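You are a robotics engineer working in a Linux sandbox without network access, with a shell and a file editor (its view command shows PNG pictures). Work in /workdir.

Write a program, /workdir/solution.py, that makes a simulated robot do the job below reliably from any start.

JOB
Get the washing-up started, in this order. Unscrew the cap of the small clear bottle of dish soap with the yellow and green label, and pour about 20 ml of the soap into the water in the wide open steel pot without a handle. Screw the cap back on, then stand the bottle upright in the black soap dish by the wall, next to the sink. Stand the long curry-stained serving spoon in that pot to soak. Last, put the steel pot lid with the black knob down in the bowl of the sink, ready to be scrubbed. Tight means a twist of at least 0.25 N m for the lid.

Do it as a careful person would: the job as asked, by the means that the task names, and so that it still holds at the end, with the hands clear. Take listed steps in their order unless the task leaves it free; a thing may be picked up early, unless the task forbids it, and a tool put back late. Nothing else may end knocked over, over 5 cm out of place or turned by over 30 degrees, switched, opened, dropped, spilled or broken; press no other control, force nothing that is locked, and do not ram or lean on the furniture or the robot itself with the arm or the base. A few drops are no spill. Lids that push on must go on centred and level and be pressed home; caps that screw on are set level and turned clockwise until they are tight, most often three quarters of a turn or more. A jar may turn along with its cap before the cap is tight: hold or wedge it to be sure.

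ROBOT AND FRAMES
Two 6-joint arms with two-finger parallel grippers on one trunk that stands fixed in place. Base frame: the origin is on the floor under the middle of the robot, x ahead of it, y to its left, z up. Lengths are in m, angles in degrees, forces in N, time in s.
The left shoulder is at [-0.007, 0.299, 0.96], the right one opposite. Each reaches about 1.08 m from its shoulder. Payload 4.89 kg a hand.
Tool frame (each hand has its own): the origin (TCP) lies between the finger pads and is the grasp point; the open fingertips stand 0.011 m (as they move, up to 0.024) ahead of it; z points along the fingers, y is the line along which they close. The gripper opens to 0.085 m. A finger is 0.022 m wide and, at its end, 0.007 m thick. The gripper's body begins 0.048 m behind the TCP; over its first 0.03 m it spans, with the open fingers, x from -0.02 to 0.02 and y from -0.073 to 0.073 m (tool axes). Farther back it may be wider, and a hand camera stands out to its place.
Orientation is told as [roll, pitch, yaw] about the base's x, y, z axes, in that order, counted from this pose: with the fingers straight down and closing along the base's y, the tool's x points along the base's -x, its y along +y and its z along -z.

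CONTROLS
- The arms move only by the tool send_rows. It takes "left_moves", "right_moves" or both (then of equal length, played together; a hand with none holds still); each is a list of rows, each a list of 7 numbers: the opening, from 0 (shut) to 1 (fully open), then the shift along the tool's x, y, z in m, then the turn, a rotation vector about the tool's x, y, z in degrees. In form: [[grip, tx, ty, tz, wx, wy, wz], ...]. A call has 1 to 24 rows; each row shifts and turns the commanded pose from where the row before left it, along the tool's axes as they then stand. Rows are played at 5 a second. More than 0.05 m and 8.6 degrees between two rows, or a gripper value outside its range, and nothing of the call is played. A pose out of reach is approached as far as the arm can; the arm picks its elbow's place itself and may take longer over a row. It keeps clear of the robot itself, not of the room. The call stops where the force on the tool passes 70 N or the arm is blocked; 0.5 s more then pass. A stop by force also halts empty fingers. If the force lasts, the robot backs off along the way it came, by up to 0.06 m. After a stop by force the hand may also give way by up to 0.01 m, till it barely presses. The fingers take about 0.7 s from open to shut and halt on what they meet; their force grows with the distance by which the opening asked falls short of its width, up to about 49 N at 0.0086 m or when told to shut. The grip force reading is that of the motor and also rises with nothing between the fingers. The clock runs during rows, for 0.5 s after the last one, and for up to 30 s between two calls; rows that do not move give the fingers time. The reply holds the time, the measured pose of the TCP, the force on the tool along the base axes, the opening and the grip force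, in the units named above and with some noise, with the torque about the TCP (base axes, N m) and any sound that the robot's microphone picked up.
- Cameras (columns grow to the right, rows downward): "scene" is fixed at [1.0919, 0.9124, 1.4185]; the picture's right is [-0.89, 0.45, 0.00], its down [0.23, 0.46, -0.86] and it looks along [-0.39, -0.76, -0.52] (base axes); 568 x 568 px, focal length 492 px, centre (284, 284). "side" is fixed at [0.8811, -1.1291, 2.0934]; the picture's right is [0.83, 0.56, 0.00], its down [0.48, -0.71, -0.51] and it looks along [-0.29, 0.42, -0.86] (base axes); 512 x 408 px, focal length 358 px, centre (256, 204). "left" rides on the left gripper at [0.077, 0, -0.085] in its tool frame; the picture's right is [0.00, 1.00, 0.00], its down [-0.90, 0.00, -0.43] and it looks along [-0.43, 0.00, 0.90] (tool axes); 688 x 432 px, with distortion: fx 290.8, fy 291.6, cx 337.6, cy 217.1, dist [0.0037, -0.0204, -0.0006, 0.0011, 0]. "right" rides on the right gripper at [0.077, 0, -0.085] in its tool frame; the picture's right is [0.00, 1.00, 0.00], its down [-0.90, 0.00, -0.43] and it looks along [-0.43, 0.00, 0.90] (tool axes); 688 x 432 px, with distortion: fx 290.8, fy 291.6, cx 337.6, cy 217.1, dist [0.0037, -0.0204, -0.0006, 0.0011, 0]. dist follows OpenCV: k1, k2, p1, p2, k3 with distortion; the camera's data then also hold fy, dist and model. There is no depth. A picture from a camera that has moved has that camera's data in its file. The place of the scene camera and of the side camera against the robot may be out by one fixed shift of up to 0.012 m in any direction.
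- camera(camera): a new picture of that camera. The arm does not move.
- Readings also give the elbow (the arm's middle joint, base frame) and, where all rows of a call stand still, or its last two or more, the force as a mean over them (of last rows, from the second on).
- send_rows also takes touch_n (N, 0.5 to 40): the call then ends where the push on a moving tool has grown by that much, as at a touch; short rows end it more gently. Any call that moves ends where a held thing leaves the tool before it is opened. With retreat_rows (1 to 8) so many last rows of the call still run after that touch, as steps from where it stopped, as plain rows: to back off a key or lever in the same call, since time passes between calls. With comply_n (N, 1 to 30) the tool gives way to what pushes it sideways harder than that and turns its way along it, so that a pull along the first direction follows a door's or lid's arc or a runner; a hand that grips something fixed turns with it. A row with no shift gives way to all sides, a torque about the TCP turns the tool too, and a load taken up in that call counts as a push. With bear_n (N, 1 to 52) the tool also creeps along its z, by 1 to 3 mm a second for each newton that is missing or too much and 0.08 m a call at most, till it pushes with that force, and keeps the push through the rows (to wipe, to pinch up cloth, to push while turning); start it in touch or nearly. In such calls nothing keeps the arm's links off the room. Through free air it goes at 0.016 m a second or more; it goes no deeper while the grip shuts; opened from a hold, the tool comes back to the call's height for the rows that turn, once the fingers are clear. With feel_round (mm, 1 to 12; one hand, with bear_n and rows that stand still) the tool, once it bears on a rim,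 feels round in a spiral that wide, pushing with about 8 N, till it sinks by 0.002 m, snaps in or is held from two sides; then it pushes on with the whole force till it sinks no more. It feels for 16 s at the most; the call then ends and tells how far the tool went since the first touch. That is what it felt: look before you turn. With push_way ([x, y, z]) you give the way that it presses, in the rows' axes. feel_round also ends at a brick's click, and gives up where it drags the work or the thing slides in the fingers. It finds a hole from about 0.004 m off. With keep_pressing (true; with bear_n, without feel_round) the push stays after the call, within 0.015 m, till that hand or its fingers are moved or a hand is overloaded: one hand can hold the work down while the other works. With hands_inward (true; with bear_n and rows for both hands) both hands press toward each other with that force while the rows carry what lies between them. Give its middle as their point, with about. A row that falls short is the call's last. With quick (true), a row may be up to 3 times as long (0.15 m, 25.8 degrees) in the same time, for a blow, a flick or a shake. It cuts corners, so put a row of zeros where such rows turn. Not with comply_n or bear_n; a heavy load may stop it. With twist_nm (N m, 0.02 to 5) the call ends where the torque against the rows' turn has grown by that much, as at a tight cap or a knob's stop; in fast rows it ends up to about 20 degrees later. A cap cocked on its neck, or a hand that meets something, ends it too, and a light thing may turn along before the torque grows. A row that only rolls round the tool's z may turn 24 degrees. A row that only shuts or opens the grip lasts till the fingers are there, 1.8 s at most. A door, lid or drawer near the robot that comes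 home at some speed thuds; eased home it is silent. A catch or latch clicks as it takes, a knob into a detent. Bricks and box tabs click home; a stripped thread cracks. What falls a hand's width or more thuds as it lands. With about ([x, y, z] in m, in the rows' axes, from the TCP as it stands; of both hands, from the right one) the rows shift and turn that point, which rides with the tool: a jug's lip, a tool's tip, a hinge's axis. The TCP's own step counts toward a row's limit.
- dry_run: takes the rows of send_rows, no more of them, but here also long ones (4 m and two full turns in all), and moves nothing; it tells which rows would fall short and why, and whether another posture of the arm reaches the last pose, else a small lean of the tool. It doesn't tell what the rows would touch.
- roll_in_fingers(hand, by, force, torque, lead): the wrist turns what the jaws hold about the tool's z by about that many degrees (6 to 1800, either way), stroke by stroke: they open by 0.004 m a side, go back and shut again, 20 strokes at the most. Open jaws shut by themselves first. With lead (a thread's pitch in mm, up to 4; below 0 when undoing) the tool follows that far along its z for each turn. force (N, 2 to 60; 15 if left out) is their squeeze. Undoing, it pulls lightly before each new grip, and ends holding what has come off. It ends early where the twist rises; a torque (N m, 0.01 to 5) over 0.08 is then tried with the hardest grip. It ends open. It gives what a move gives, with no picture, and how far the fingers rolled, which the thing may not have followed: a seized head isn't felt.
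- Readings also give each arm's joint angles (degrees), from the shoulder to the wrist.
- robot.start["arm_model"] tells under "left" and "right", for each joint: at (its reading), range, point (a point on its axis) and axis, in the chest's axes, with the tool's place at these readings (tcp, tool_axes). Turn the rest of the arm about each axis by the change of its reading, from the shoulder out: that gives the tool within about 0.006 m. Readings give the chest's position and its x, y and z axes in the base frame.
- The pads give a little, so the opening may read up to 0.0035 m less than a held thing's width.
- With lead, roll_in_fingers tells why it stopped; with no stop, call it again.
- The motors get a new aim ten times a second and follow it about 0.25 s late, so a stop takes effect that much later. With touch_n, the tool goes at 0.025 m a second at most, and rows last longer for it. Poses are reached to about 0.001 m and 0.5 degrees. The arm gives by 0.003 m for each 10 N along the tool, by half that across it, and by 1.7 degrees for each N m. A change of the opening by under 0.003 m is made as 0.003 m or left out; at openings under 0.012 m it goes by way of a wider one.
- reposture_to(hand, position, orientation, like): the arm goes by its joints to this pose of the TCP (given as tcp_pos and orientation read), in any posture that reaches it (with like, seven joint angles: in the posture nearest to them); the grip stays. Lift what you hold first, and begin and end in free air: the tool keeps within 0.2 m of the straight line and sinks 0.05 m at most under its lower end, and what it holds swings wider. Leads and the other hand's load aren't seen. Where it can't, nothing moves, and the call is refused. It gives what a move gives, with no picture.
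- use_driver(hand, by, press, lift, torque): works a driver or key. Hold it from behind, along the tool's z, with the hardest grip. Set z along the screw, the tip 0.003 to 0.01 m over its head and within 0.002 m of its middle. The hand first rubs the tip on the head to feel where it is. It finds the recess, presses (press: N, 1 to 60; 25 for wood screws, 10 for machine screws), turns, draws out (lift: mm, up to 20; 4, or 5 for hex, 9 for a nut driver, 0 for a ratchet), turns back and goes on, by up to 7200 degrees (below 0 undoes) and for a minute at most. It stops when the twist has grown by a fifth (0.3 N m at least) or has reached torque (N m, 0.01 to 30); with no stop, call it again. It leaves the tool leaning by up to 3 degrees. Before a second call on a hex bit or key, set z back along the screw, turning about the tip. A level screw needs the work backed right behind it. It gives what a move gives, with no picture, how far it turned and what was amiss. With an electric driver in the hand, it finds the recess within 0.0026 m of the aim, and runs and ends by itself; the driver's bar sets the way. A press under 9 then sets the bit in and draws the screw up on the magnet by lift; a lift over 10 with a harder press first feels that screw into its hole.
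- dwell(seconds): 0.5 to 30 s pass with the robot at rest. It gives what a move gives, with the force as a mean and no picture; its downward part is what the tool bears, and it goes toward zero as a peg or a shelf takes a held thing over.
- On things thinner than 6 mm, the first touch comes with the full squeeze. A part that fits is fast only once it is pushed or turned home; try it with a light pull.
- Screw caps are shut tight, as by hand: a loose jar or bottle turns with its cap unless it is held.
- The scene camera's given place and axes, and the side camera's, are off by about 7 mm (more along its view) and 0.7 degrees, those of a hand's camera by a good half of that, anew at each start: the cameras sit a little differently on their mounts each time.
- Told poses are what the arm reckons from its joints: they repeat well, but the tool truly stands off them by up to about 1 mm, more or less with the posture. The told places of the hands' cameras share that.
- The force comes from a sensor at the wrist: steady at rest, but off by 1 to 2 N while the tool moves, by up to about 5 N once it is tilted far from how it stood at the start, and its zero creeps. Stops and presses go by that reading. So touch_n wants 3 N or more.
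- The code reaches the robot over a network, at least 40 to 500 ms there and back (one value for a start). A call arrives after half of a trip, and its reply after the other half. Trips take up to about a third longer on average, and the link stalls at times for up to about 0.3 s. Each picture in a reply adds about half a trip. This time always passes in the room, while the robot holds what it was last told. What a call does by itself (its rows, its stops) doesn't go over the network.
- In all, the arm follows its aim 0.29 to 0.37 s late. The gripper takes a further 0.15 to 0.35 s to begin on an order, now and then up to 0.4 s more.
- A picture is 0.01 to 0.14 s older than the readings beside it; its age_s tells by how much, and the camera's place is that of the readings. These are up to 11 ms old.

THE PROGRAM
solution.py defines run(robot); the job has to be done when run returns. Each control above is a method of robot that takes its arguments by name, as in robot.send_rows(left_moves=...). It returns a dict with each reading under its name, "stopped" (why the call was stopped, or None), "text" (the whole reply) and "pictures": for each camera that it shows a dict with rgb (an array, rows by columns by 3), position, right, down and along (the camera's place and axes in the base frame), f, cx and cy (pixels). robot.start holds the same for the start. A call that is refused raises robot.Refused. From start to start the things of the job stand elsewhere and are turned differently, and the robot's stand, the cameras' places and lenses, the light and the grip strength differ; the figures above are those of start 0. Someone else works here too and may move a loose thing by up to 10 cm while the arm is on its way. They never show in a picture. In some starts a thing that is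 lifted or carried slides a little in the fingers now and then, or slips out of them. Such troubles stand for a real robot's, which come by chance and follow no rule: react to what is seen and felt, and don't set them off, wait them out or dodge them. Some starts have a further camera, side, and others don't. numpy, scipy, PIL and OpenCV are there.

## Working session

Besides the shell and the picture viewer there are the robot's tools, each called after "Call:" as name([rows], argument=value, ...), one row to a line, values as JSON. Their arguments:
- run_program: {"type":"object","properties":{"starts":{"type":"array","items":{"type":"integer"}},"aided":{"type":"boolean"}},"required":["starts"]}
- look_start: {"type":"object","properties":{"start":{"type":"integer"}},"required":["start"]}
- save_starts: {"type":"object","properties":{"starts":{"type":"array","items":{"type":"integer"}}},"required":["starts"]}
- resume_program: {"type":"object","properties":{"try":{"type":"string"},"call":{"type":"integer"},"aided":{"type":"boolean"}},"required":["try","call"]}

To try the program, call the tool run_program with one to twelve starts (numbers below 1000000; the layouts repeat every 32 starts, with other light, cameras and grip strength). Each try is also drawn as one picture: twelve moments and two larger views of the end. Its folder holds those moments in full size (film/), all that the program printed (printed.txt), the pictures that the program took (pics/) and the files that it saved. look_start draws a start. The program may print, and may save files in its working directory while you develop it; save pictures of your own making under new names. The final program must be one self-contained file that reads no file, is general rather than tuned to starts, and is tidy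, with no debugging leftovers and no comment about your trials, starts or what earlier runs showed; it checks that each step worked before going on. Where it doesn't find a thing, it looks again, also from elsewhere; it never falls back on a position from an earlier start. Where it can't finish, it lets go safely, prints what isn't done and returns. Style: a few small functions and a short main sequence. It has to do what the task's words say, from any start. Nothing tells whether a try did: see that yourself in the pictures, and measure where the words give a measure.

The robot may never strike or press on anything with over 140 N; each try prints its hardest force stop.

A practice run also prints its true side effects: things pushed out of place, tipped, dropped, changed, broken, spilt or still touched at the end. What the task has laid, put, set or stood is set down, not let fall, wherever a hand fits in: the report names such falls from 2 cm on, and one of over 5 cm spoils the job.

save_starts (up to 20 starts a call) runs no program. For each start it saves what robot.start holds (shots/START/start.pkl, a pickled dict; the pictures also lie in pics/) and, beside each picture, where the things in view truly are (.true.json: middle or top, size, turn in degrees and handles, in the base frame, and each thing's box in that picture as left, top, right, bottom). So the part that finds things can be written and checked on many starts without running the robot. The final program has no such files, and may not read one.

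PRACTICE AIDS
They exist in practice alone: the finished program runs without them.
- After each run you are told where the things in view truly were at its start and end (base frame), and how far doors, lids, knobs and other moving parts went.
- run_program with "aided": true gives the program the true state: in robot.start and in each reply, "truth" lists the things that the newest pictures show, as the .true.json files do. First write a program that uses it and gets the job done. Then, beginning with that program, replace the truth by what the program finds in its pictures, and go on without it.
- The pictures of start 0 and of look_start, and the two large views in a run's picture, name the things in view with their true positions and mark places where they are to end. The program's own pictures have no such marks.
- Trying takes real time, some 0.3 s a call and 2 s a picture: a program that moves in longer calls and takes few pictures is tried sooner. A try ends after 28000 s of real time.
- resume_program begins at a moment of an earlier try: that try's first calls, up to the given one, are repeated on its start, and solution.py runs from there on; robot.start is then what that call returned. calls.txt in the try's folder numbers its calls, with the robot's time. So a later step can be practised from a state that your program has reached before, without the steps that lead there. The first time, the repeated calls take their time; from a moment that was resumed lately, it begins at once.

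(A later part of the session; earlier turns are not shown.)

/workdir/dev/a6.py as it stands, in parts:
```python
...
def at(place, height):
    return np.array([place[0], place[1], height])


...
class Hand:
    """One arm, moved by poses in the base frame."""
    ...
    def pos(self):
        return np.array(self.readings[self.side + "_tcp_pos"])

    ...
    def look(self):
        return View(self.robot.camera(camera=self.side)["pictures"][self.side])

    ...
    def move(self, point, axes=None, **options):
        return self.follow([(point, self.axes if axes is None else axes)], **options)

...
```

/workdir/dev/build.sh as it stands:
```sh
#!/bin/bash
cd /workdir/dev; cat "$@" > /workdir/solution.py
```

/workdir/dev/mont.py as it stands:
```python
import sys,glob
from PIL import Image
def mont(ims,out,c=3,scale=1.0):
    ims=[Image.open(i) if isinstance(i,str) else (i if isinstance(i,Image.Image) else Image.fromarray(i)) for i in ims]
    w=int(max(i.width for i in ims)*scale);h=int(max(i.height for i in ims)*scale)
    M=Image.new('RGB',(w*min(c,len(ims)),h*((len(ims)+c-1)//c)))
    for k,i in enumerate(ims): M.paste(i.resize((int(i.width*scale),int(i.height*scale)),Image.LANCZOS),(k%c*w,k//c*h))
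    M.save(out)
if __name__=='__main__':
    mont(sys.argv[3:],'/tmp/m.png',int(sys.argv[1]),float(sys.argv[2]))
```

View /tmp/m101.png

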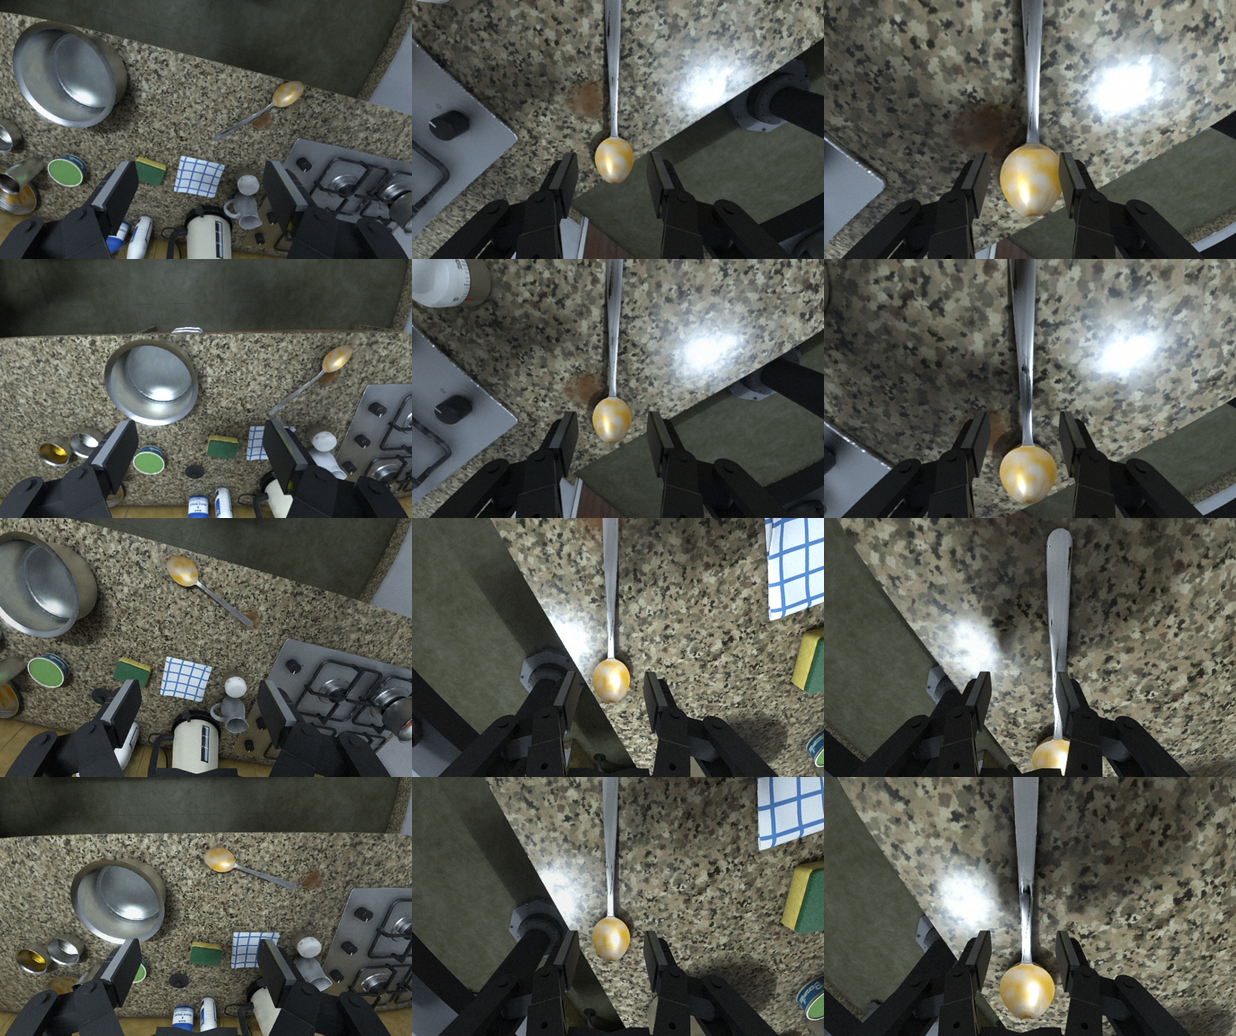

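View /tmp/ends.png

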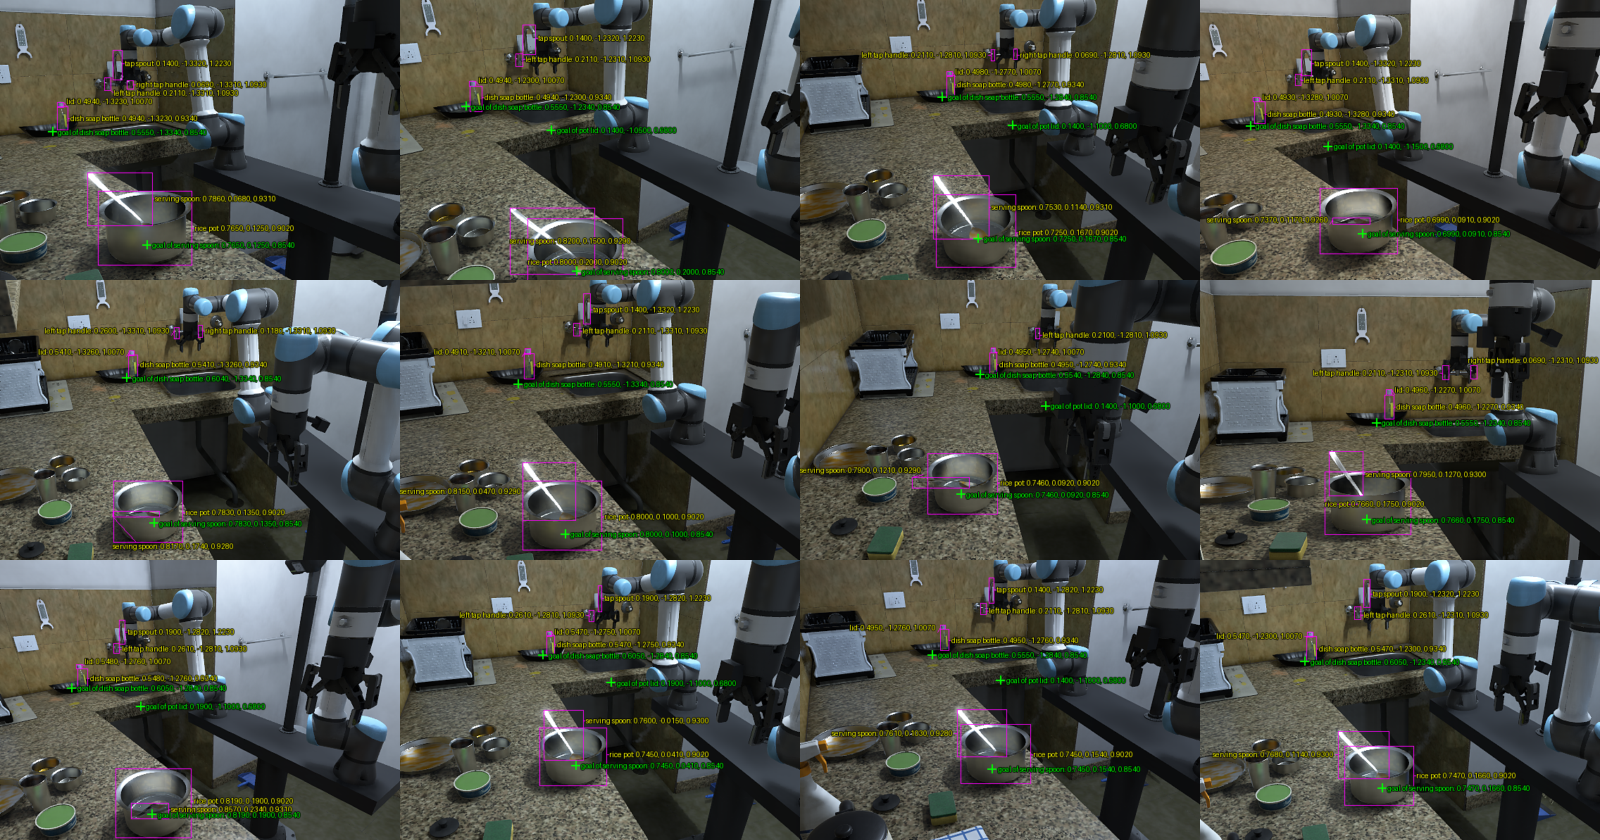

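Call:
run_program(starts=[128,129,130,131,132,134,135,136,138,141,143,144], aided=false)

```text
start 128: the program ran to its end; ended at 393 s after 147 calls; force stops 0; side effects: none; picture: runs/019_start128/film.png
truly, at the start (base frame, m): dish soap bottle middle [0.697, -0.003, 0.93], turned 21.0 degrees; rice pot middle [0.8, 0.25, 0.902], turned -180.0 degrees; black soap dish top [0.555, -1.184, 0.854], turned 180.0 degrees; serving spoon middle [0.754, 0.498, 0.861], turned 56.0 degrees; rice pot top [0.8, 0.25, 0.854], turned -180.0 degrees; pot lid middle [0.739, -0.95, 0.878], turned -83.0 degrees; sink top [0.14, -1.0, 0.68], turned -180.0 degrees
truly, at the end (base frame, m): dish soap bottle middle [0.497, -1.18, 0.934], turned -81.0 degrees; rice pot middle [0.8, 0.25, 0.902], turned 180.0 degrees; black soap dish top [0.555, -1.184, 0.854], turned 180.0 degrees; serving spoon middle [0.818, 0.201, 0.928], turned 123.0 degrees; rice pot top [0.8, 0.25, 0.854], turned 180.0 degrees; pot lid middle [0.139, -0.989, 0.708], turned -131.0 degrees; sink top [0.14, -1.0, 0.68], turned -180.0 degrees; left tap handle middle [0.211, -1.181, 1.093], turned to 0.0 degrees (shut 0.0, open 90.0); right tap handle middle [0.069, -1.181, 1.093], turned to 0.0 degrees (shut 0.0, open 90.0); tap spout middle [0.14, -1.182, 1.223], turned to 0.0 degrees (shut 0.0, open -75.0); lid middle [0.497, -1.18, 1.007], turned -76.0 degrees
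truly, parts that move: left tap handle turns from 0 (shut) to 90 (open) degrees: 0 at the start, 0 to 0 on the way, 0 at the end; sink wall socket switch turns from -7 (shut) to 7 (open) degrees: -7 at the start, -7 to -7 on the way, -7 at the end; tap spout turns from 0 (shut) to -75 (open) degrees: 0 at the start, 0 to 0 on the way, 0 at the end; right tap handle turns from 0 (shut) to 90 (open) degrees: 0 at the start, 0 to 0 on the way, 0 at the end; dial turns from 0 (shut) to 355 (open) degrees: 0 at the start, 0 to 0 on the way, 0 at the end; kettle switch turns from 0 (shut) to 14 (open) degrees: 0 at the start, 0 to 0 on the way, 0 at the end; stop cock knob turns from 0 (shut) to 180 (open) degrees: 180 at the start, 180 to 180 on the way, 180 at the end
Poured 19 ml of soap.

start 129: the program ran to its end; ended at 413 s after 146 calls; force stops 0; side effects: none; picture: runs/019_start129/film.png
truly, at the start (base frame, m): dish soap bottle middle [0.867, -0.009, 0.93], turned -74.0 degrees; rice pot middle [0.703, 0.147, 0.902], turned -78.0 degrees; black soap dish top [0.555, -1.284, 0.854], turned 180.0 degrees; serving spoon middle [0.716, 0.467, 0.861], turned 110.0 degrees; rice pot top [0.703, 0.147, 0.854], turned -78.0 degrees; pot lid middle [0.488, -0.995, 0.878], turned -75.0 degrees; sink top [0.14, -1.1, 0.68], turned -180.0 degrees
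truly, at the end (base frame, m): dish soap bottle middle [0.499, -1.277, 0.934], turned -83.0 degrees; rice pot middle [0.703, 0.147, 0.902], turned -78.0 degrees; black soap dish top [0.555, -1.284, 0.854], turned -180.0 degrees; serving spoon middle [0.722, 0.096, 0.929], turned 113.0 degrees; rice pot top [0.703, 0.147, 0.854], turned -78.0 degrees; pot lid middle [0.142, -1.088, 0.708], turned -105.0 degrees; sink top [0.14, -1.1, 0.68], turned -180.0 degrees; left tap handle middle [0.211, -1.281, 1.093], turned to 0.0 degrees (shut 0.0, open 90.0); right tap handle middle [0.069, -1.281, 1.093], turned to 0.0 degrees (shut 0.0, open 90.0); tap spout middle [0.14, -1.282, 1.223], turned to 0.0 degrees (shut 0.0, open -75.0); lid middle [0.499, -1.277, 1.006], turned -172.0 degrees
truly, parts that move: left tap handle turns from 0 (shut) to 90 (open) degrees: 0 at the start, 0 to 0 on the way, 0 at the end; sink wall socket switch turns from -7 (shut) to 7 (open) degrees: -7 at the start, -7 to -7 on the way, -7 at the end; tap spout turns from 0 (shut) to -75 (open) degrees: 0 at the start, 0 to 0 on the way, 0 at the end; right tap handle turns from 0 (shut) to 90 (open) degrees: 0 at the start, 0 to 0 on the way, 0 at the end; dial turns from 0 (shut) to 355 (open) degrees: 0 at the start, 0 to 0 on the way, 0 at the end; hob front left knob turns from 0 (shut) to 160 (open) degrees: 0 at the start, 0 to 0 on the way, 0 at the end; stop cock knob turns from 0 (shut) to 180 (open) degrees: 180 at the start, 180 to 180 on the way, 180 at the end
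Poured 22 ml of soap.

start 130: the program ran to its end; ended at 387 s after 151 calls; force stops 0; side effects: none; picture: runs/019_start130/film.png
truly, at the start (base frame, m): dish soap bottle middle [0.742, 0.015, 0.93], turned 139.0 degrees; rice pot middle [0.781, 0.256, 0.902], turned 99.0 degrees; black soap dish top [0.555, -1.234, 0.854], turned 180.0 degrees; serving spoon middle [0.712, 0.546, 0.861], turned 122.0 degrees; pot lid middle [0.51, -0.87, 0.878], turned -101.0 degrees; sink top [0.14, -1.05, 0.68], turned -180.0 degrees; lid middle [0.742, 0.015, 1.002], turned 139.0 degrees
truly, at the end (base frame, m): dish soap bottle middle [0.499, -1.228, 0.934], turned -81.0 degrees; rice pot middle [0.781, 0.256, 0.902], turned 99.0 degrees; black soap dish top [0.555, -1.234, 0.854], turned 180.0 degrees; serving spoon middle [0.812, 0.202, 0.932], turned 122.0 degrees; rice pot top [0.781, 0.256, 0.854], turned 99.0 degrees; pot lid middle [0.136, -1.037, 0.708], turned -139.0 degrees; sink top [0.14, -1.05, 0.68], turned -180.0 degrees; left tap handle middle [0.211, -1.231, 1.093], turned to 0.0 degrees (shut 0.0, open 90.0); right tap handle middle [0.069, -1.231, 1.093], turned to 0.0 degrees (shut 0.0, open 90.0); tap spout middle [0.14, -1.232, 1.223], turned to 0.0 degrees (shut 0.0, open -75.0); lid middle [0.499, -1.228, 1.007], turned 57.0 degrees
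truly, parts that move: spray bottle trigger turns from 0 (shut) to 20 (open) degrees: -0 at the start, -0 to -0 on the way, -0 at the end; top drawer slides from 0 (shut) to 475 (open) mm: 0 at the start, 0 to 0 on the way, 0 at the end; left tap handle turns from 0 (shut) to 90 (open) degrees: 0 at the start, 0 to 0 on the way, 0 at the end; sink wall socket switch turns from -7 (shut) to 7 (open) degrees: -7 at the start, -7 to -7 on the way, -7 at the end; tap spout turns from 0 (shut) to -75 (open) degrees: 0 at the start, 0 to 0 on the way, 0 at the end; right tap handle turns from 0 (shut) to 90 (open) degrees: 0 at the start, 0 to 0 on the way, 0 at the end; dial turns from 0 (shut) to 355 (open) degrees: 0 at the start, 0 to 0 on the way, 0 at the end; hob front left knob turns from 0 (shut) to 160 (open) degrees: 0 at the start, 0 to 0 on the way, 0 at the end
Poured 20 ml of soap.

start 131: the program ran to its end; ended at 331 s after 134 calls; force stops 0; side effects: none; picture: runs/019_start131/film.png
truly, at the start (base frame, m): dish soap bottle middle [0.88, -0.226, 0.93], turned -113.0 degrees; rice pot middle [0.782, 0.157, 0.902], turned -39.0 degrees; black soap dish top [0.605, -1.284, 0.854], turned 180.0 degrees; serving spoon middle [0.751, 0.421, 0.861], turned -170.0 degrees; rice pot top [0.782, 0.157, 0.854], turned -39.0 degrees; pot lid middle [0.694, -0.894, 0.878], turned 38.0 degrees; sink top [0.19, -1.1, 0.68], turned -180.0 degrees
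truly, at the end (base frame, m): dish soap bottle middle [0.545, -1.273, 0.934], turned -81.0 degrees; rice pot middle [0.782, 0.157, 0.902], turned -39.0 degrees; black soap dish top [0.605, -1.284, 0.854], turned 180.0 degrees; serving spoon middle [0.798, 0.104, 0.929], turned 115.0 degrees; rice pot top [0.782, 0.157, 0.854], turned -39.0 degrees; pot lid middle [0.694, -0.894, 0.878], turned 38.0 degrees; sink top [0.19, -1.1, 0.68], turned -180.0 degrees; sponge middle [1.005, 0.29, 0.866]; lid middle [0.545, -1.273, 1.007], turned 166.0 degrees; hand grater middle [0.66, -1.392, 1.32], turned -180.0 degrees; left tap handle middle [0.261, -1.281, 1.093], turned to 0.0 degrees (shut 0.0, open 90.0); dishwash paste tub middle [1.058, 0.045, 0.868], turned -180.0 degrees; tap spout middle [0.19, -1.282, 1.223], turned to 0.0 degrees (shut 0.0, open -75.0); sink plug middle [1.135, 0.195, 0.863], turned -180.0 degrees; curd bowl middle [0.975, -0.145, 0.872], turned -180.0 degrees; checked wiping cloth middle [1.005, 0.45, 0.853], its own corners [[1.077, 0.521, 0.851], [1.071, 0.522, 0.853], [1.07, 0.519, 0.854], [1.074, 0.514, 0.856]], 26% lying open
truly, parts that move: left tap handle turns from 0 (shut) to 90 (open) degrees: 0 at the start, 0 to 0 on the way, 0 at the end; tap spout turns from 0 (shut) to -75 (open) degrees: 0 at the start, 0 to 0 on the way, 0 at the end; sink wall socket switch turns from -7 (shut) to 7 (open) degrees: -7 at the start, -7 to -7 on the way, -7 at the end; right tap handle turns from 0 (shut) to 90 (open) degrees: 0 at the start, 0 to 0 on the way, 0 at the end; dial turns from 0 (shut) to 355 (open) degrees: 0 at the start, 0 to 0 on the way, 0 at the end; hob front left knob turns from 0 (shut) to 160 (open) degrees: 0 at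 the start, 0 to 0 on the way, 0 at the end
Poured 22 ml of soap.
Not done: spoon into the pot; lid into the sink (something is in the way of the left hand's load).

start 132: the program ran to its end; ended at 438 s after 184 calls; force stops 0; side effects: none; picture: runs/019_start132/film.png
truly, at the start (base frame, m): dish soap bottle middle [0.7, -0.068, 0.93], turned 162.0 degrees; rice pot middle [0.756, 0.15, 0.902], turned -146.0 degrees; black soap dish top [0.555, -1.334, 0.854], turned 180.0 degrees; serving spoon middle [0.743, 0.508, 0.861], turned 110.0 degrees; pot lid middle [0.697, -0.915, 0.878], turned 164.0 degrees; sink top [0.14, -1.15, 0.68], turned -180.0 degrees; lid middle [0.7, -0.068, 1.002], turned 162.0 degrees
truly, at the end (base frame, m): dish soap bottle middle [0.498, -1.325, 0.934], turned -82.0 degrees; rice pot middle [0.756, 0.15, 0.902], turned -146.0 degrees; black soap dish top [0.555, -1.334, 0.854], turned 180.0 degrees; serving spoon middle [0.779, 0.094, 0.931], turned 115.0 degrees; rice pot top [0.756, 0.15, 0.854], turned -146.0 degrees; pot lid middle [0.136, -1.137, 0.708], turned 128.0 degrees; sink top [0.14, -1.15, 0.68], turned -180.0 degrees; left tap handle middle [0.211, -1.331, 1.093], turned to 0.0 degrees (shut 0.0, open 90.0); right tap handle middle [0.069, -1.331, 1.093], turned to 0.0 degrees (shut 0.0, open 90.0); tap spout middle [0.14, -1.332, 1.223], turned to 0.0 degrees (shut 0.0, open -75.0); lid middle [0.498, -1.325, 1.007], turned -104.0 degrees
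truly, parts that move: left tap handle turns from 0 (shut) to 90 (open) degrees: 0 at the start, 0 to 0 on the way, 0 at the end; sink wall socket switch turns from -7 (shut) to 7 (open) degrees: -7 at the start, -7 to -7 on the way, -7 at the end; tap spout turns from 0 (shut) to -75 (open) degrees: 0 at the start, 0 to 0 on the way, 0 at the end; right tap handle turns from 0 (shut) to 90 (open) degrees: 0 at the start, 0 to 0 on the way, 0 at the end; dial turns from 0 (shut) to 355 (open) degrees: 0 at the start, 0 to 0 on the way, 0 at the end; hob front left knob turns from 0 (shut) to 160 (open) degrees: 0 at the start, 0 to 0 on the way, 0 at the end; hob back left knob turns from 0 (shut) to 160 (open) degrees: 0 at the start, 0 to 0 on the way, 0 at the end; kettle switch turns from 0 (shut) to 14 (open) degrees: 0 at the start, 0 to 0 on the way, 0 at the end
Poured 20 ml of soap.

start 134: the program ran to its end; ended at 390 s after 146 calls; force stops 0; side effects: none; picture: runs/019_start134/film.png
truly, at the start (base frame, m): dish soap bottle middle [0.654, -0.001, 0.93], turned -71.0 degrees; rice pot middle [0.831, 0.17, 0.902], turned -1.0 degrees; black soap dish top [0.555, -1.234, 0.854], turned 180.0 degrees; serving spoon middle [0.716, 0.474, 0.861], turned 121.0 degrees; rice pot top [0.831, 0.17, 0.854], turned -1.0 degrees; pot lid middle [0.659, -0.913, 0.878], turned 101.0 degrees; lid middle [0.654, -0.001, 1.002], turned -71.0 degrees
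truly, at the end (base frame, m): dish soap bottle middle [0.502, -1.229, 0.934], turned -82.0 degrees; rice pot middle [0.831, 0.17, 0.902], turned -1.0 degrees; black soap dish top [0.555, -1.234, 0.854], turned 180.0 degrees; serving spoon middle [0.855, 0.125, 0.928], turned 116.0 degrees; rice pot top [0.831, 0.17, 0.854], turned -1.0 degrees; pot lid middle [0.14, -1.038, 0.708], turned 55.0 degrees; left tap handle middle [0.211, -1.231, 1.093], turned to 0.0 degrees (shut 0.0, open 90.0); right tap handle middle [0.069, -1.231, 1.093], turned to 0.0 degrees (shut 0.0, open 90.0); tap spout middle [0.14, -1.232, 1.223], turned to 0.0 degrees (shut 0.0, open -75.0); lid middle [0.502, -1.229, 1.007], turned -169.0 degrees
truly, parts that move: spray bottle trigger turns from 0 (shut) to 20 (open) degrees: -0 at the start, -0 to -0 on the way, -0 at the end; left tap handle turns from 0 (shut) to 90 (open) degrees: 0 at the start, 0 to 0 on the way, 0 at the end; sink wall socket switch turns from -7 (shut) to 7 (open) degrees: -7 at the start, -7 to -7 on the way, -7 at the end; tap spout turns from 0 (shut) to -75 (open) degrees: 0 at the start, 0 to 0 on the way, 0 at the end; right tap handle turns from 0 (shut) to 90 (open) degrees: 0 at the start, 0 to 0 on the way, 0 at the end; dial turns from 0 (shut) to 355 (open) degrees: 0 at the start, 0 to 0 on the way, 0 at the end; hob front left knob turns from 0 (shut) to 160 (open) degrees: 0 at the start, 0 to 0 on the way, 0 at the end; stop cock knob turns from 0 (shut) to 180 (open) degrees: 180 at the start, 180 to 180 on the way, 180 at the end
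Poured 21 ml of soap.

start 135: the program ran to its end; ended at 455 s after 161 calls; force stops 0; side effects: none; picture: runs/019_start135/film.png
truly, at the start (base frame, m): dish soap bottle middle [0.812, -0.07, 0.93], turned 112.0 degrees; rice pot middle [0.853, 0.11, 0.902], turned 1.0 degrees; black soap dish top [0.605, -1.284, 0.854], turned 180.0 degrees; serving spoon middle [0.77, 0.334, 0.861], turned 167.0 degrees; rice pot top [0.853, 0.11, 0.854], turned 1.0 degrees; pot lid middle [0.682, -0.915, 0.878], turned -107.0 degrees; sink top [0.19, -1.1, 0.68], turned -180.0 degrees
truly, at the end (base frame, m): dish soap bottle middle [0.544, -1.278, 0.934], turned -80.0 degrees; rice pot middle [0.853, 0.11, 0.902], turned 1.0 degrees; black soap dish top [0.605, -1.284, 0.854], turned 180.0 degrees; serving spoon middle [0.864, 0.062, 0.927], turned 115.0 degrees; rice pot top [0.853, 0.11, 0.854], turned 1.0 degrees; pot lid middle [0.187, -1.087, 0.708], turned -149.0 degrees; sink top [0.19, -1.1, 0.68], turned -180.0 degrees; left tap handle middle [0.261, -1.281, 1.093], turned to 0.0 degrees (shut 0.0, open 90.0); right tap handle middle [0.119, -1.281, 1.093], turned to 0.0 degrees (shut 0.0, open 90.0); tap spout middle [0.19, -1.282, 1.223], turned to 0.0 degrees (shut 0.0, open -75.0); lid middle [0.544, -1.278, 1.007], turned -158.0 degrees
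truly, parts that move: top drawer slides from 0 (shut) to 475 (open) mm: 0 at the start, 0 to 0 on the way, 0 at the end; left tap handle turns from 0 (shut) to 90 (open) degrees: 0 at the start, 0 to 0 on the way, 0 at the end; tap spout turns from 0 (shut) to -75 (open) degrees: 0 at the start, 0 to 0 on the way, 0 at the end; sink wall socket switch turns from -7 (shut) to 7 (open) degrees: -7 at the start, -7 to -7 on the way, -7 at the end; right tap handle turns from 0 (shut) to 90 (open) degrees: 0 at the start, 0 to 0 on the way, 0 at the end; dial turns from 0 (shut) to 355 (open) degrees: 0 at the start, 0 to 0 on the way, 0 at the end; hob front left knob turns from 0 (shut) to 160 (open) degrees: 0 at the start, 0 to 0 on the way, 0 at the end; stop cock knob turns from 0 (shut) to 180 (open) degrees: 180 at the start, 180 to 180 on the way, 180 at the end
Poured 21 ml of soap.

start 136: the program ran to its end; ended at 384 s after 150 calls; force stops 0; side effects: none; picture: runs/019_start136/film.png
truly, at the start (base frame, m): dish soap bottle middle [0.678, -0.003, 0.93], turned -38.0 degrees; rice pot middle [0.756, 0.177, 0.902], turned -10.0 degrees; black soap dish top [0.554, -1.284, 0.854], turned 180.0 degrees; serving spoon middle [0.727, 0.546, 0.861], turned -21.0 degrees; rice pot top [0.756, 0.177, 0.854], turned -10.0 degrees; pot lid middle [0.725, -0.882, 0.878], turned 11.0 degrees; lid middle [0.678, -0.003, 1.002], turned -38.0 degrees
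truly, at the end (base frame, m): dish soap bottle middle [0.489, -1.272, 0.934], turned -84.0 degrees; rice pot middle [0.756, 0.177, 0.902], turned -10.0 degrees; black soap dish top [0.554, -1.284, 0.854], turned 180.0 degrees; serving spoon middle [0.789, 0.21, 0.926], turned -132.0 degrees; rice pot top [0.756, 0.177, 0.854], turned -10.0 degrees; pot lid middle [0.139, -1.087, 0.708], turned -40.0 degrees; left tap handle middle [0.21, -1.281, 1.093], turned to 0.0 degrees (shut 0.0, open 90.0); tap spout middle [0.139, -1.282, 1.223], turned to 0.0 degrees (shut 0.0, open -75.0); lid middle [0.489, -1.272, 1.007], turned -142.0 degrees
truly, parts that move: left tap handle turns from 0 (shut) to 90 (open) degrees: 0 at the start, 0 to 0 on the way, 0 at the end; sink wall socket switch turns from -7 (shut) to 7 (open) degrees: -7 at the start, -7 to -7 on the way, -7 at the end; tap spout turns from 0 (shut) to -75 (open) degrees: 0 at the start, 0 to 0 on the way, 0 at the end; dial turns from 0 (shut) to 355 (open) degrees: 0 at the start, 0 to 0 on the way, 0 at the end; hob front left knob turns from 0 (shut) to 160 (open) degrees: 0 at the start, 0 to 0 on the way, 0 at the end; hob back left knob turns from 0 (shut) to 160 (open) degrees: 0 at the start, 0 to 0 on the way, 0 at the end; kettle switch turns from 0 (shut) to 14 (open) degrees: 0 at the start, 0 to 0 on the way, 0 at the end; right tap handle turns from 0 (shut) to 90 (open) degrees: 0 at the start, 0 to 0 on the way, 0 at the end
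Poured 22 ml of soap.

start 138: the program ran to its end; ended at 362 s after 148 calls; force stops 0; side effects: none; picture: runs/019_start138/film.png
truly, at the start (base frame, m): dish soap bottle middle [0.933, -0.043, 0.93], turned 2.0 degrees; rice pot middle [0.716, 0.17, 0.902], turned 39.0 degrees; black soap dish top [0.555, -1.284, 0.854], turned 180.0 degrees; serving spoon middle [0.718, 0.415, 0.861], turned 23.0 degrees; rice pot top [0.716, 0.17, 0.854], turned 39.0 degrees; pot lid middle [0.724, -1.006, 0.878], turned 70.0 degrees
truly, at the end (base frame, m): dish soap bottle middle [0.495, -1.276, 0.934], turned -83.0 degrees; rice pot middle [0.716, 0.17, 0.902], turned 39.0 degrees; black soap dish top [0.555, -1.284, 0.854], turned 180.0 degrees; serving spoon middle [0.742, 0.115, 0.931], turned 115.0 degrees; rice pot top [0.716, 0.17, 0.854], turned 39.0 degrees; pot lid middle [0.135, -1.092, 0.708], turned 25.0 degrees; sink top [0.14, -1.1, 0.68], turned -180.0 degrees; right tap handle middle [0.069, -1.281, 1.093], turned to 0.0 degrees (shut 0.0, open 90.0); tap spout middle [0.14, -1.282, 1.223], turned to 0.0 degrees (shut 0.0, open -75.0); lid middle [0.495, -1.276, 1.007], turned -93.0 degrees
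truly, parts that move: soap dispenser pump slides from 0 (shut) to 13 (open) mm: -0 at the start, -0 to -0 on the way, -0 at the end; left tap handle turns from 0 (shut) to 90 (open) degrees: 0 at the start, 0 to 0 on the way, 0 at the end; sink wall socket switch turns from -7 (shut) to 7 (open) degrees: -7 at the start, -7 to -7 on the way, -7 at the end; tap spout turns from 0 (shut) to -75 (open) degrees: 0 at the start, 0 to 0 on the way, 0 at the end; right tap handle turns from 0 (shut) to 90 (open) degrees: 0 at the start, 0 to 0 on the way, 0 at the end; dial turns from 0 (shut) to 355 (open) degrees: 0 at the start, 0 to 0 on the way, 0 at the end; kettle switch turns from 0 (shut) to 14 (open) degrees: 0 at the start, 0 to 0 on the way, 0 at the end; hob front left knob turns from 0 (shut) to 160 (open) degrees: 0 at the start, 0 to 0 on the way, 0 at the end
Poured 21 ml of soap.

start 141: the program ran to its end; ended at 384 s after 148 calls; force stops 0; side effects: none; picture: runs/019_start141/film.png
truly, at the start (base frame, m): dish soap bottle middle [0.889, -0.242, 0.93], turned 158.0 degrees; rice pot middle [0.796, 0.115, 0.902], turned 167.0 degrees; black soap dish top [0.605, -1.284, 0.854], turned 180.0 degrees; serving spoon middle [0.778, 0.49, 0.861], turned -155.0 degrees; rice pot top [0.796, 0.115, 0.854], turned 167.0 degrees; pot lid middle [0.769, -0.956, 0.878], turned 125.0 degrees
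truly, at the end (base frame, m): dish soap bottle middle [0.537, -1.278, 0.934], turned -79.0 degrees; rice pot middle [0.796, 0.115, 0.902], turned 167.0 degrees; black soap dish top [0.605, -1.284, 0.854], turned 180.0 degrees; serving spoon middle [0.831, 0.151, 0.927], turned -139.0 degrees; rice pot top [0.796, 0.115, 0.854], turned 167.0 degrees; pot lid middle [0.181, -1.092, 0.708], turned 81.0 degrees; sink top [0.19, -1.1, 0.68], turned -180.0 degrees; left tap handle middle [0.261, -1.281, 1.093], turned to 0.0 degrees (shut 0.0, open 90.0); right tap handle middle [0.119, -1.281, 1.093], turned to 0.0 degrees (shut 0.0, open 90.0); tap spout middle [0.19, -1.282, 1.223], turned to 0.0 degrees (shut 0.0, open -75.0); lid middle [0.537, -1.278, 1.007], turned -99.0 degrees
truly, parts that move: left tap handle turns from 0 (shut) to 90 (open) degrees: 0 at the start, 0 to 0 on the way, 0 at the end; tap spout turns from 0 (shut) to -75 (open) degrees: 0 at the start, 0 to 0 on the way, 0 at the end; sink wall socket switch turns from -7 (shut) to 7 (open) degrees: -7 at the start, -7 to -7 on the way, -7 at the end; right tap handle turns from 0 (shut) to 90 (open) degrees: 0 at the start, 0 to 0 on the way, 0 at the end; dial turns from 0 (shut) to 355 (open) degrees: 0 at the start, 0 to 0 on the way, 0 at the end; hob front left knob turns from 0 (shut) to 160 (open) degrees: 0 at the start, 0 to 0 on the way, 0 at the end; kettle switch turns from 0 (shut) to 14 (open) degrees: 0 at the start, 0 to 0 on the way, 0 at the end; stop cock knob turns from 0 (shut) to 180 (open) degrees: 180 at the start, 180 to 180 on the way, 180 at the end
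Poured 21 ml of soap.

start 143: the program ran to its end; ended at 410 s after 162 calls; force stops 0; side effects: none; picture: runs/019_start143/film.png
truly, at the start (base frame, m): dish soap bottle middle [0.806, -0.278, 0.93], turned 96.0 degrees; rice pot middle [0.722, 0.045, 0.902], turned -134.0 degrees; black soap dish top [0.555, -1.334, 0.854], turned 180.0 degrees; serving spoon middle [0.809, 0.363, 0.861], turned 93.0 degrees; rice pot top [0.722, 0.045, 0.854], turned -134.0 degrees; pot lid middle [0.692, -1.047, 0.878], turned -134.0 degrees
truly, at the end (base frame, m): dish soap bottle middle [0.497, -1.324, 0.934], turned -84.0 degrees; rice pot middle [0.722, 0.045, 0.902], turned -134.0 degrees; black soap dish top [0.555, -1.334, 0.854], turned 180.0 degrees; serving spoon middle [0.738, -0.011, 0.93], turned 106.0 degrees; rice pot top [0.722, 0.045, 0.854], turned -134.0 degrees; pot lid middle [0.141, -1.136, 0.708], turned -173.0 degrees; left tap handle middle [0.211, -1.331, 1.093], turned to 0.0 degrees (shut 0.0, open 90.0); right tap handle middle [0.069, -1.331, 1.093], turned to 0.0 degrees (shut 0.0, open 90.0); tap spout middle [0.14, -1.332, 1.223], turned to 0.0 degrees (shut 0.0, open -75.0); lid middle [0.497, -1.324, 1.007], turned -170.0 degrees
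truly, parts that move: left tap handle turns from 0 (shut) to 90 (open) degrees: 0 at the start, 0 to 0 on the way, 0 at the end; sink wall socket switch turns from -7 (shut) to 7 (open) degrees: -7 at the start, -7 to -7 on the way, -7 at the end; tap spout turns from 0 (shut) to -75 (open) degrees: 0 at the start, 0 to 0 on the way, 0 at the end; right tap handle turns from 0 (shut) to 90 (open) degrees: 0 at the start, 0 to 0 on the way, 0 at the end; dial turns from 0 (shut) to 355 (open) degrees: 0 at the start, 0 to 0 on the way, 0 at the end; kettle switch turns from 0 (shut) to 14 (open) degrees: 0 at the start, 0 to 0 on the way, 0 at the end; hob front left knob turns from 0 (shut) to 160 (open) degrees: 0 at the start, 0 to 0 on the way, 0 at the end; stop cock knob turns from 0 (shut) to 180 (open) degrees: 180 at the start, 180 to 180 on the way, 180 at the end
Poured 21 ml of soap.

start 144: the program ran to its end; ended at 382 s after 149 calls; force stops 0; side effects: none; picture: runs/019_start144/film.png
truly, at the start (base frame, m): dish soap bottle middle [0.677, -0.098, 0.93], turned -168.0 degrees; rice pot middle [0.72, 0.116, 0.902], turned 147.0 degrees; black soap dish top [0.554, -1.284, 0.854], turned 180.0 degrees; serving spoon middle [0.74, 0.509, 0.861], turned 177.0 degrees; rice pot top [0.72, 0.116, 0.854], turned 147.0 degrees; pot lid middle [0.644, -0.936, 0.878], turned 29.0 degrees; lid middle [0.677, -0.098, 1.002], turned -168.0 degrees
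truly, at the end (base frame, m): dish soap bottle middle [0.502, -1.281, 0.934], turned -83.0 degrees; rice pot middle [0.72, 0.116, 0.902], turned 147.0 degrees; black soap dish top [0.554, -1.284, 0.854], turned 180.0 degrees; serving spoon middle [0.74, 0.065, 0.929], turned 112.0 degrees; rice pot top [0.72, 0.116, 0.854], turned 147.0 degrees; pot lid middle [0.139, -1.09, 0.708], turned -14.0 degrees; left tap handle middle [0.21, -1.281, 1.093], turned to 0.0 degrees (shut 0.0, open 90.0); tap spout middle [0.139, -1.282, 1.223], turned to 0.0 degrees (shut 0.0, open -75.0); lid middle [0.502, -1.281, 1.007], turned -82.0 degrees
truly, parts that move: left tap handle turns from 0 (shut) to 90 (open) degrees: 0 at the start, 0 to 0 on the way, 0 at the end; sink wall socket switch turns from -7 (shut) to 7 (open) degrees: -7 at the start, -7 to -7 on the way, -7 at the end; tap spout turns from 0 (shut) to -75 (open) degrees: 0 at the start, 0 to 0 on the way, 0 at the end; right tap handle turns from 0 (shut) to 90 (open) degrees: 0 at the start, 0 to 0 on the way, 0 at the end; dial turns from 0 (shut) to 355 (open) degrees: 0 at the start, 0 to 0 on the way, 0 at the end; hob front left knob turns from 0 (shut) to 160 (open) degrees: 0 at the start, 0 to 0 on the way, 0 at the end; kettle switch turns from 0 (shut) to 14 (open) degrees: 0 at the start, 0 to 0 on the way, 0 at the end; stop cock knob turns from 0 (shut) to 180 (open) degrees: 180 at the start, 180 to 180 on the way, 180 at the end
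Poured 21 ml of soap.
```

```bash
cd /workdir; cp solution.py dev/final_a6.py; tail -28 runs/019_start131/calls.txt; ls runs/019_start131/pics | grep left.png | tr '\n' ' '; sed -n 305,335p solution.py; for s in 128 129 130 131 132 134 135 136 138 141 143 144; do echo -n "$s "; awk '{printf "%s", ($4=="send_rows"?"s":($4=="camera"?"C":($4=="dwell"?"D":($4=="roll_in_fingers"?"R":"?"))))}' runs/019_start$s/calls.txt; echo; done
```

```text
107 276.5 s camera
108 279.0 s send_rows
109 279.1 s camera
110 285.6 s send_rows
111 285.8 s camera
112 291.5 s send_rows
113 296.1 s send_rows
114 296.2 s camera
115 298.3 s send_rows
116 300.3 s send_rows
117 303.4 s send_rows
118 307.0 s send_rows
119 307.1 s camera
120 312.2 s send_rows
121 313.8 s send_rows
122 314.8 s send_rows
123 316.3 s send_rows
124 317.4 s send_rows
125 318.8 s send_rows
126 320.0 s send_rows
127 321.4 s send_rows
128 322.8 s send_rows
129 324.2 s send_rows
130 325.5 s send_rows
131 326.8 s send_rows
132 328.0 s send_rows
133 329.7 s send_rows
134 331.3 s send_rows
000_left.png 002_left.png 004_left.png 034_left.png 040_left.png 042_left.png 047_left.png 062_left.png 078_left.png 131_left.png 133_left.png 135_left.png 137_left.png 141_left.png 147_left.png     def bearing(self, point):
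        """The direction of the arm's plane when it reaches for the point."""
        x, y = point[:2] - self.shoulder[:2]
        return np.degrees(np.arctan2(y, x) + self.mirror * np.arcsin(0.134 / np.hypot(x, y)))

    def azimuth(self, point, axes):
        """The tool's turn about the vertical, within half a turn of the arm's bearing."""
        quaternion, bearing = Rotation.from_matrix(axes @ FINGERS_DOWN).as_quat(), self.bearing(point)
        return bearing + wrap(2 * np.degrees(np.arctan2(quaternion[2], quaternion[3])) - bearing)

    def stretch(self, point, axes):
        """The distance that upper arm and forearm have to span for a pose."""
        wrist = point - 0.242 * axes[:, 2]
        sideways = heading(self.bearing(wrist) + 90)
        link = np.cross(axes[:, 2], sideways)
        forearm_end = wrist + 0.134 * self.mirror * sideways - 0.1 * link / np.linalg.norm(link)
        return np.linalg.norm(forearm_end - self.shoulder)

    def lean(self, point, back=0.0, azimuth=None):
        """The most upright axes with which the arm reaches the point, or that far back from it along the tool."""
        bearing = self.bearing(point)
        upright = tool(bearing if azimuth is None else bearing + np.clip(wrap(azimuth - bearing), -171, 171))
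        for angle in range(0, 70, 5):
            axes = rot(-angle * heading(bearing + 90)) @ upright
            if self.stretch(point - back * axes[:, 2], axes) < 0.795:
                break
        return axes

    def face(self, spot, distance=0.37):
        """Point the hand at a spot of the worktop from above."""
        spot = at(spot, COUNTER)
128 sCsCssCssCsCsCssssssssssssCsssCsssCssRssCssssCsDssDssssssCssssCssssRsssssssssssCsCsCsCssssssCsssssssCsCsCsCsCsCssssCsssssssssCssCsCsCsCssssssssssCs
129 sCsCssCssCsCsCssssssssssssCsssCsssCssRssCssssCsDssDssssssCssssCssssRsssssssssssCsCsCsCssssssCsssssssCsCsCsCsCsCssssCssssssssCssCsCsCsCssssssssssCs
130 sCsCssCssCsCsCssssssssssssCsssCsCsCsssCssRssCssssCsDssDssssssCssssCsssssRsssssssssssCsCsCsCssssssCsssssssCsCsCsCsCsCssssCssssssssCssCsCsCsCssssssssssCs
131 sCsCssCssCsCsCssssssssssssCsssCsCsssCssRssCssssCsDssDssssssCssssCssssRsssssssssssCsCsCsCssssssCsssssssCsCsCsCsCssCssssCsssssssssssssss
132 sCsCssCssCsCsCssssssssssssCssssssCsCsCsCsCsCssssssssssssCsssCsssCssRssCssssCsDssDssssssCssssCssssRsssssssssssCsCsCsCssssssCsssssssCsCsCsCsCsCssssCssssssssCssCsCsCsCsssCsCsCssssssssssCs
134 sCsCssCssCsCsCssssssssssssCsssCsssCssRssCssssCsDssDssssssCssssCssssRsssssssssssCsCsCsCssssssCsssssssCsCsCsCsCsCssssCssssssssCssCsCsCsCssssssssssCs
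135 sCsCssCssCsCsCssssssssssssCsssCsCsssCssRssCssssCsDssDssssssCssssCssssRsssssssssssCsCsCsCssssssCsssssssCsCsCsCsCsCsCsssCsCsCssCssssCssssssssCssCsCsCsCssssssssssCs
136 sCsCssCssCsCsCssssssssssssCsssCsCsCsssCssRssCssssCsDssDssssssCssssCssssRsssssssssssCsCsCsCssssssCsssssssCsCsCsCsCsCssssCssssssssCssCsCsCsCssssssssssCs
138 sCsCssCsCssCsCsCssssssssssssCsssCsssCssRssCssssCsDssDssssssCssssCssssRsssssssssssCsCsCsCssssssCsssssssCsCsCsCsCsCssssCssssssssCssCsCsCsCssssssssssCs
141 sCsCssCsCssCsCsCssssssssssssCsssCsssCssRssCssssCsDssDssssssCssssCssssRsssssssssssCsCsCsCssssssCsssssssCsCsCsCsCsCssssCssssssssCssCsCsCsCssssssssssCs
143 sCsCssCssCsCsCssssssssssssCsssCsCsssCssRssCssssCsDssDssssssCssssCssssRsssssssssssCsCsCsCssssssCsssssssCsCsCsCsCsCssssCssssssssCssCsCsCsCsssssssCsCsCsCssssssssssCs
144 sCsCssCssCsCsCssssssssssssCsssCsCsssCssRssCssssCsDssDssssssCssssCsssssRsssssssssssCsCsCsCssssssCsssssssCsCsCsCsCsCssssCssssssssCssCsCsCsCssssssssssCs
```

View /workdir/runs/019_start131/film.png

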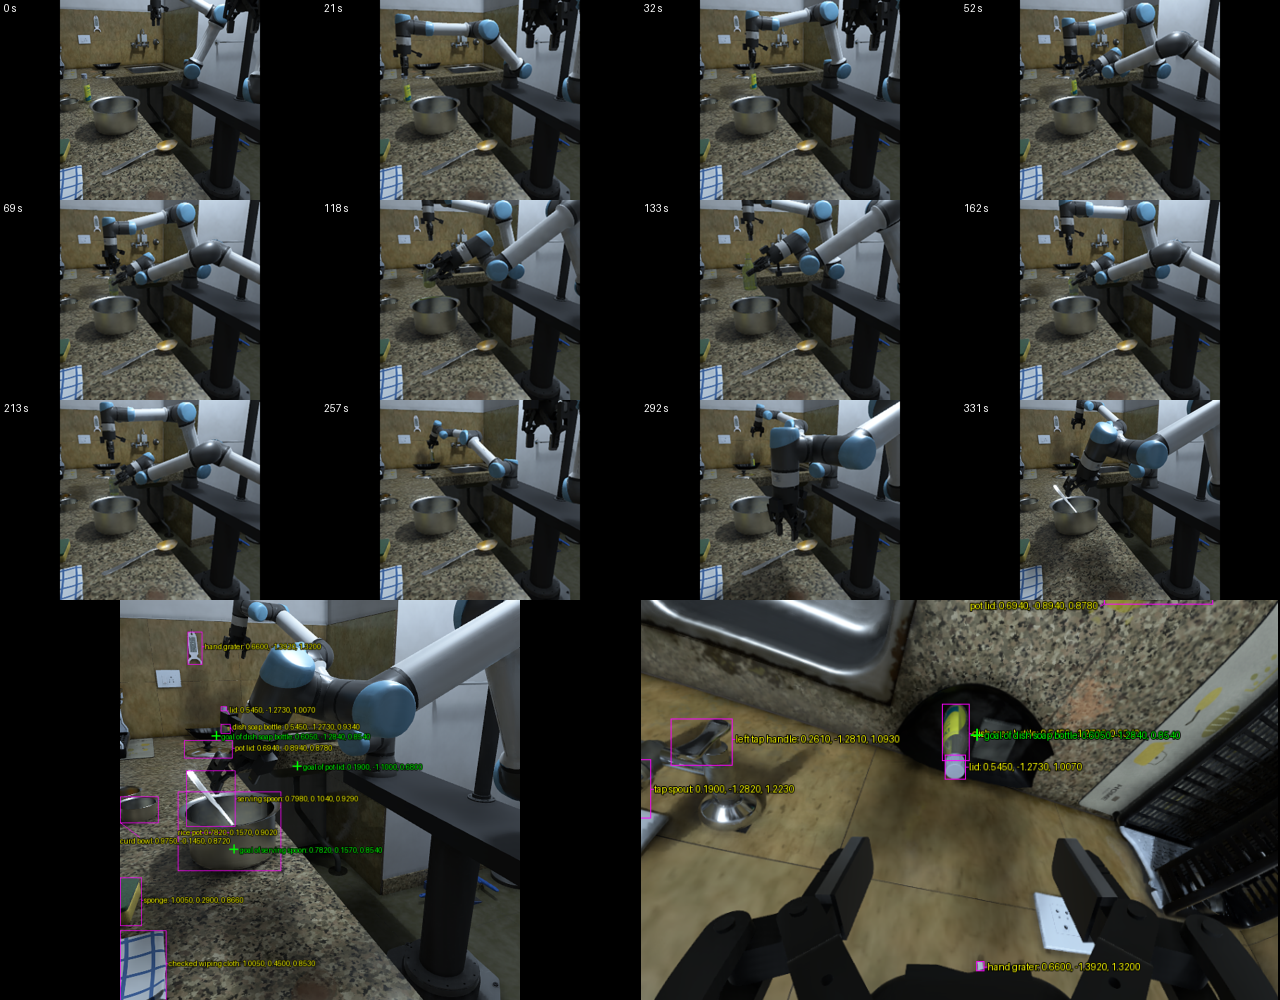

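```bash
cd /workdir; cat > dev/x9.py <<'E'


def run(robot):
    import pickle
    np.set_printoptions(precision=4, suppress=True, linewidth=170)
    readings = dict(robot.start)
    print([k for k in readings if 'model' in k])
    left = Hand.__new__(Hand)
    left.robot, left.side, left.readings, left.mirror, left.opening = robot, "left", readings, 1, 0.0
    left.shoulder = np.array([0.06, 0.42, 0.96])
    print('start', left.pos, readings['left_orientation'], readings['left_wrist_force'], readings['left_torque'], left.width, readings['left_joint angles'])
    z = left.pos[2] - 0.135
    for _ in range(8):
        st = left.move(at(left.pos, z + 0.04), step=0.005, touch_n=3)
        print(st, left.pos, readings['left_wrist_force'], readings['left_torque'], left.width, readings['stopped'])
        if not st: break
    left.look()
    robot.camera(camera='scene')
    for _ in range(8):
        st = left.move(at(left.pos, z - 0.014), step=0.002, touch_n=3)
        print(st, left.pos, readings['left_wrist_force'], readings['left_torque'], left.width, readings['stopped'])
        if not st or _ > 1: break
E
dev/build.sh a6.py x9.py; A=runs/019_start131/pics; python3 dev/mont.py 2 0.9 $A/135_left.png $A/137_left.png $A/141_left.png $A/147_left.png
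```

```text
(no output)
```

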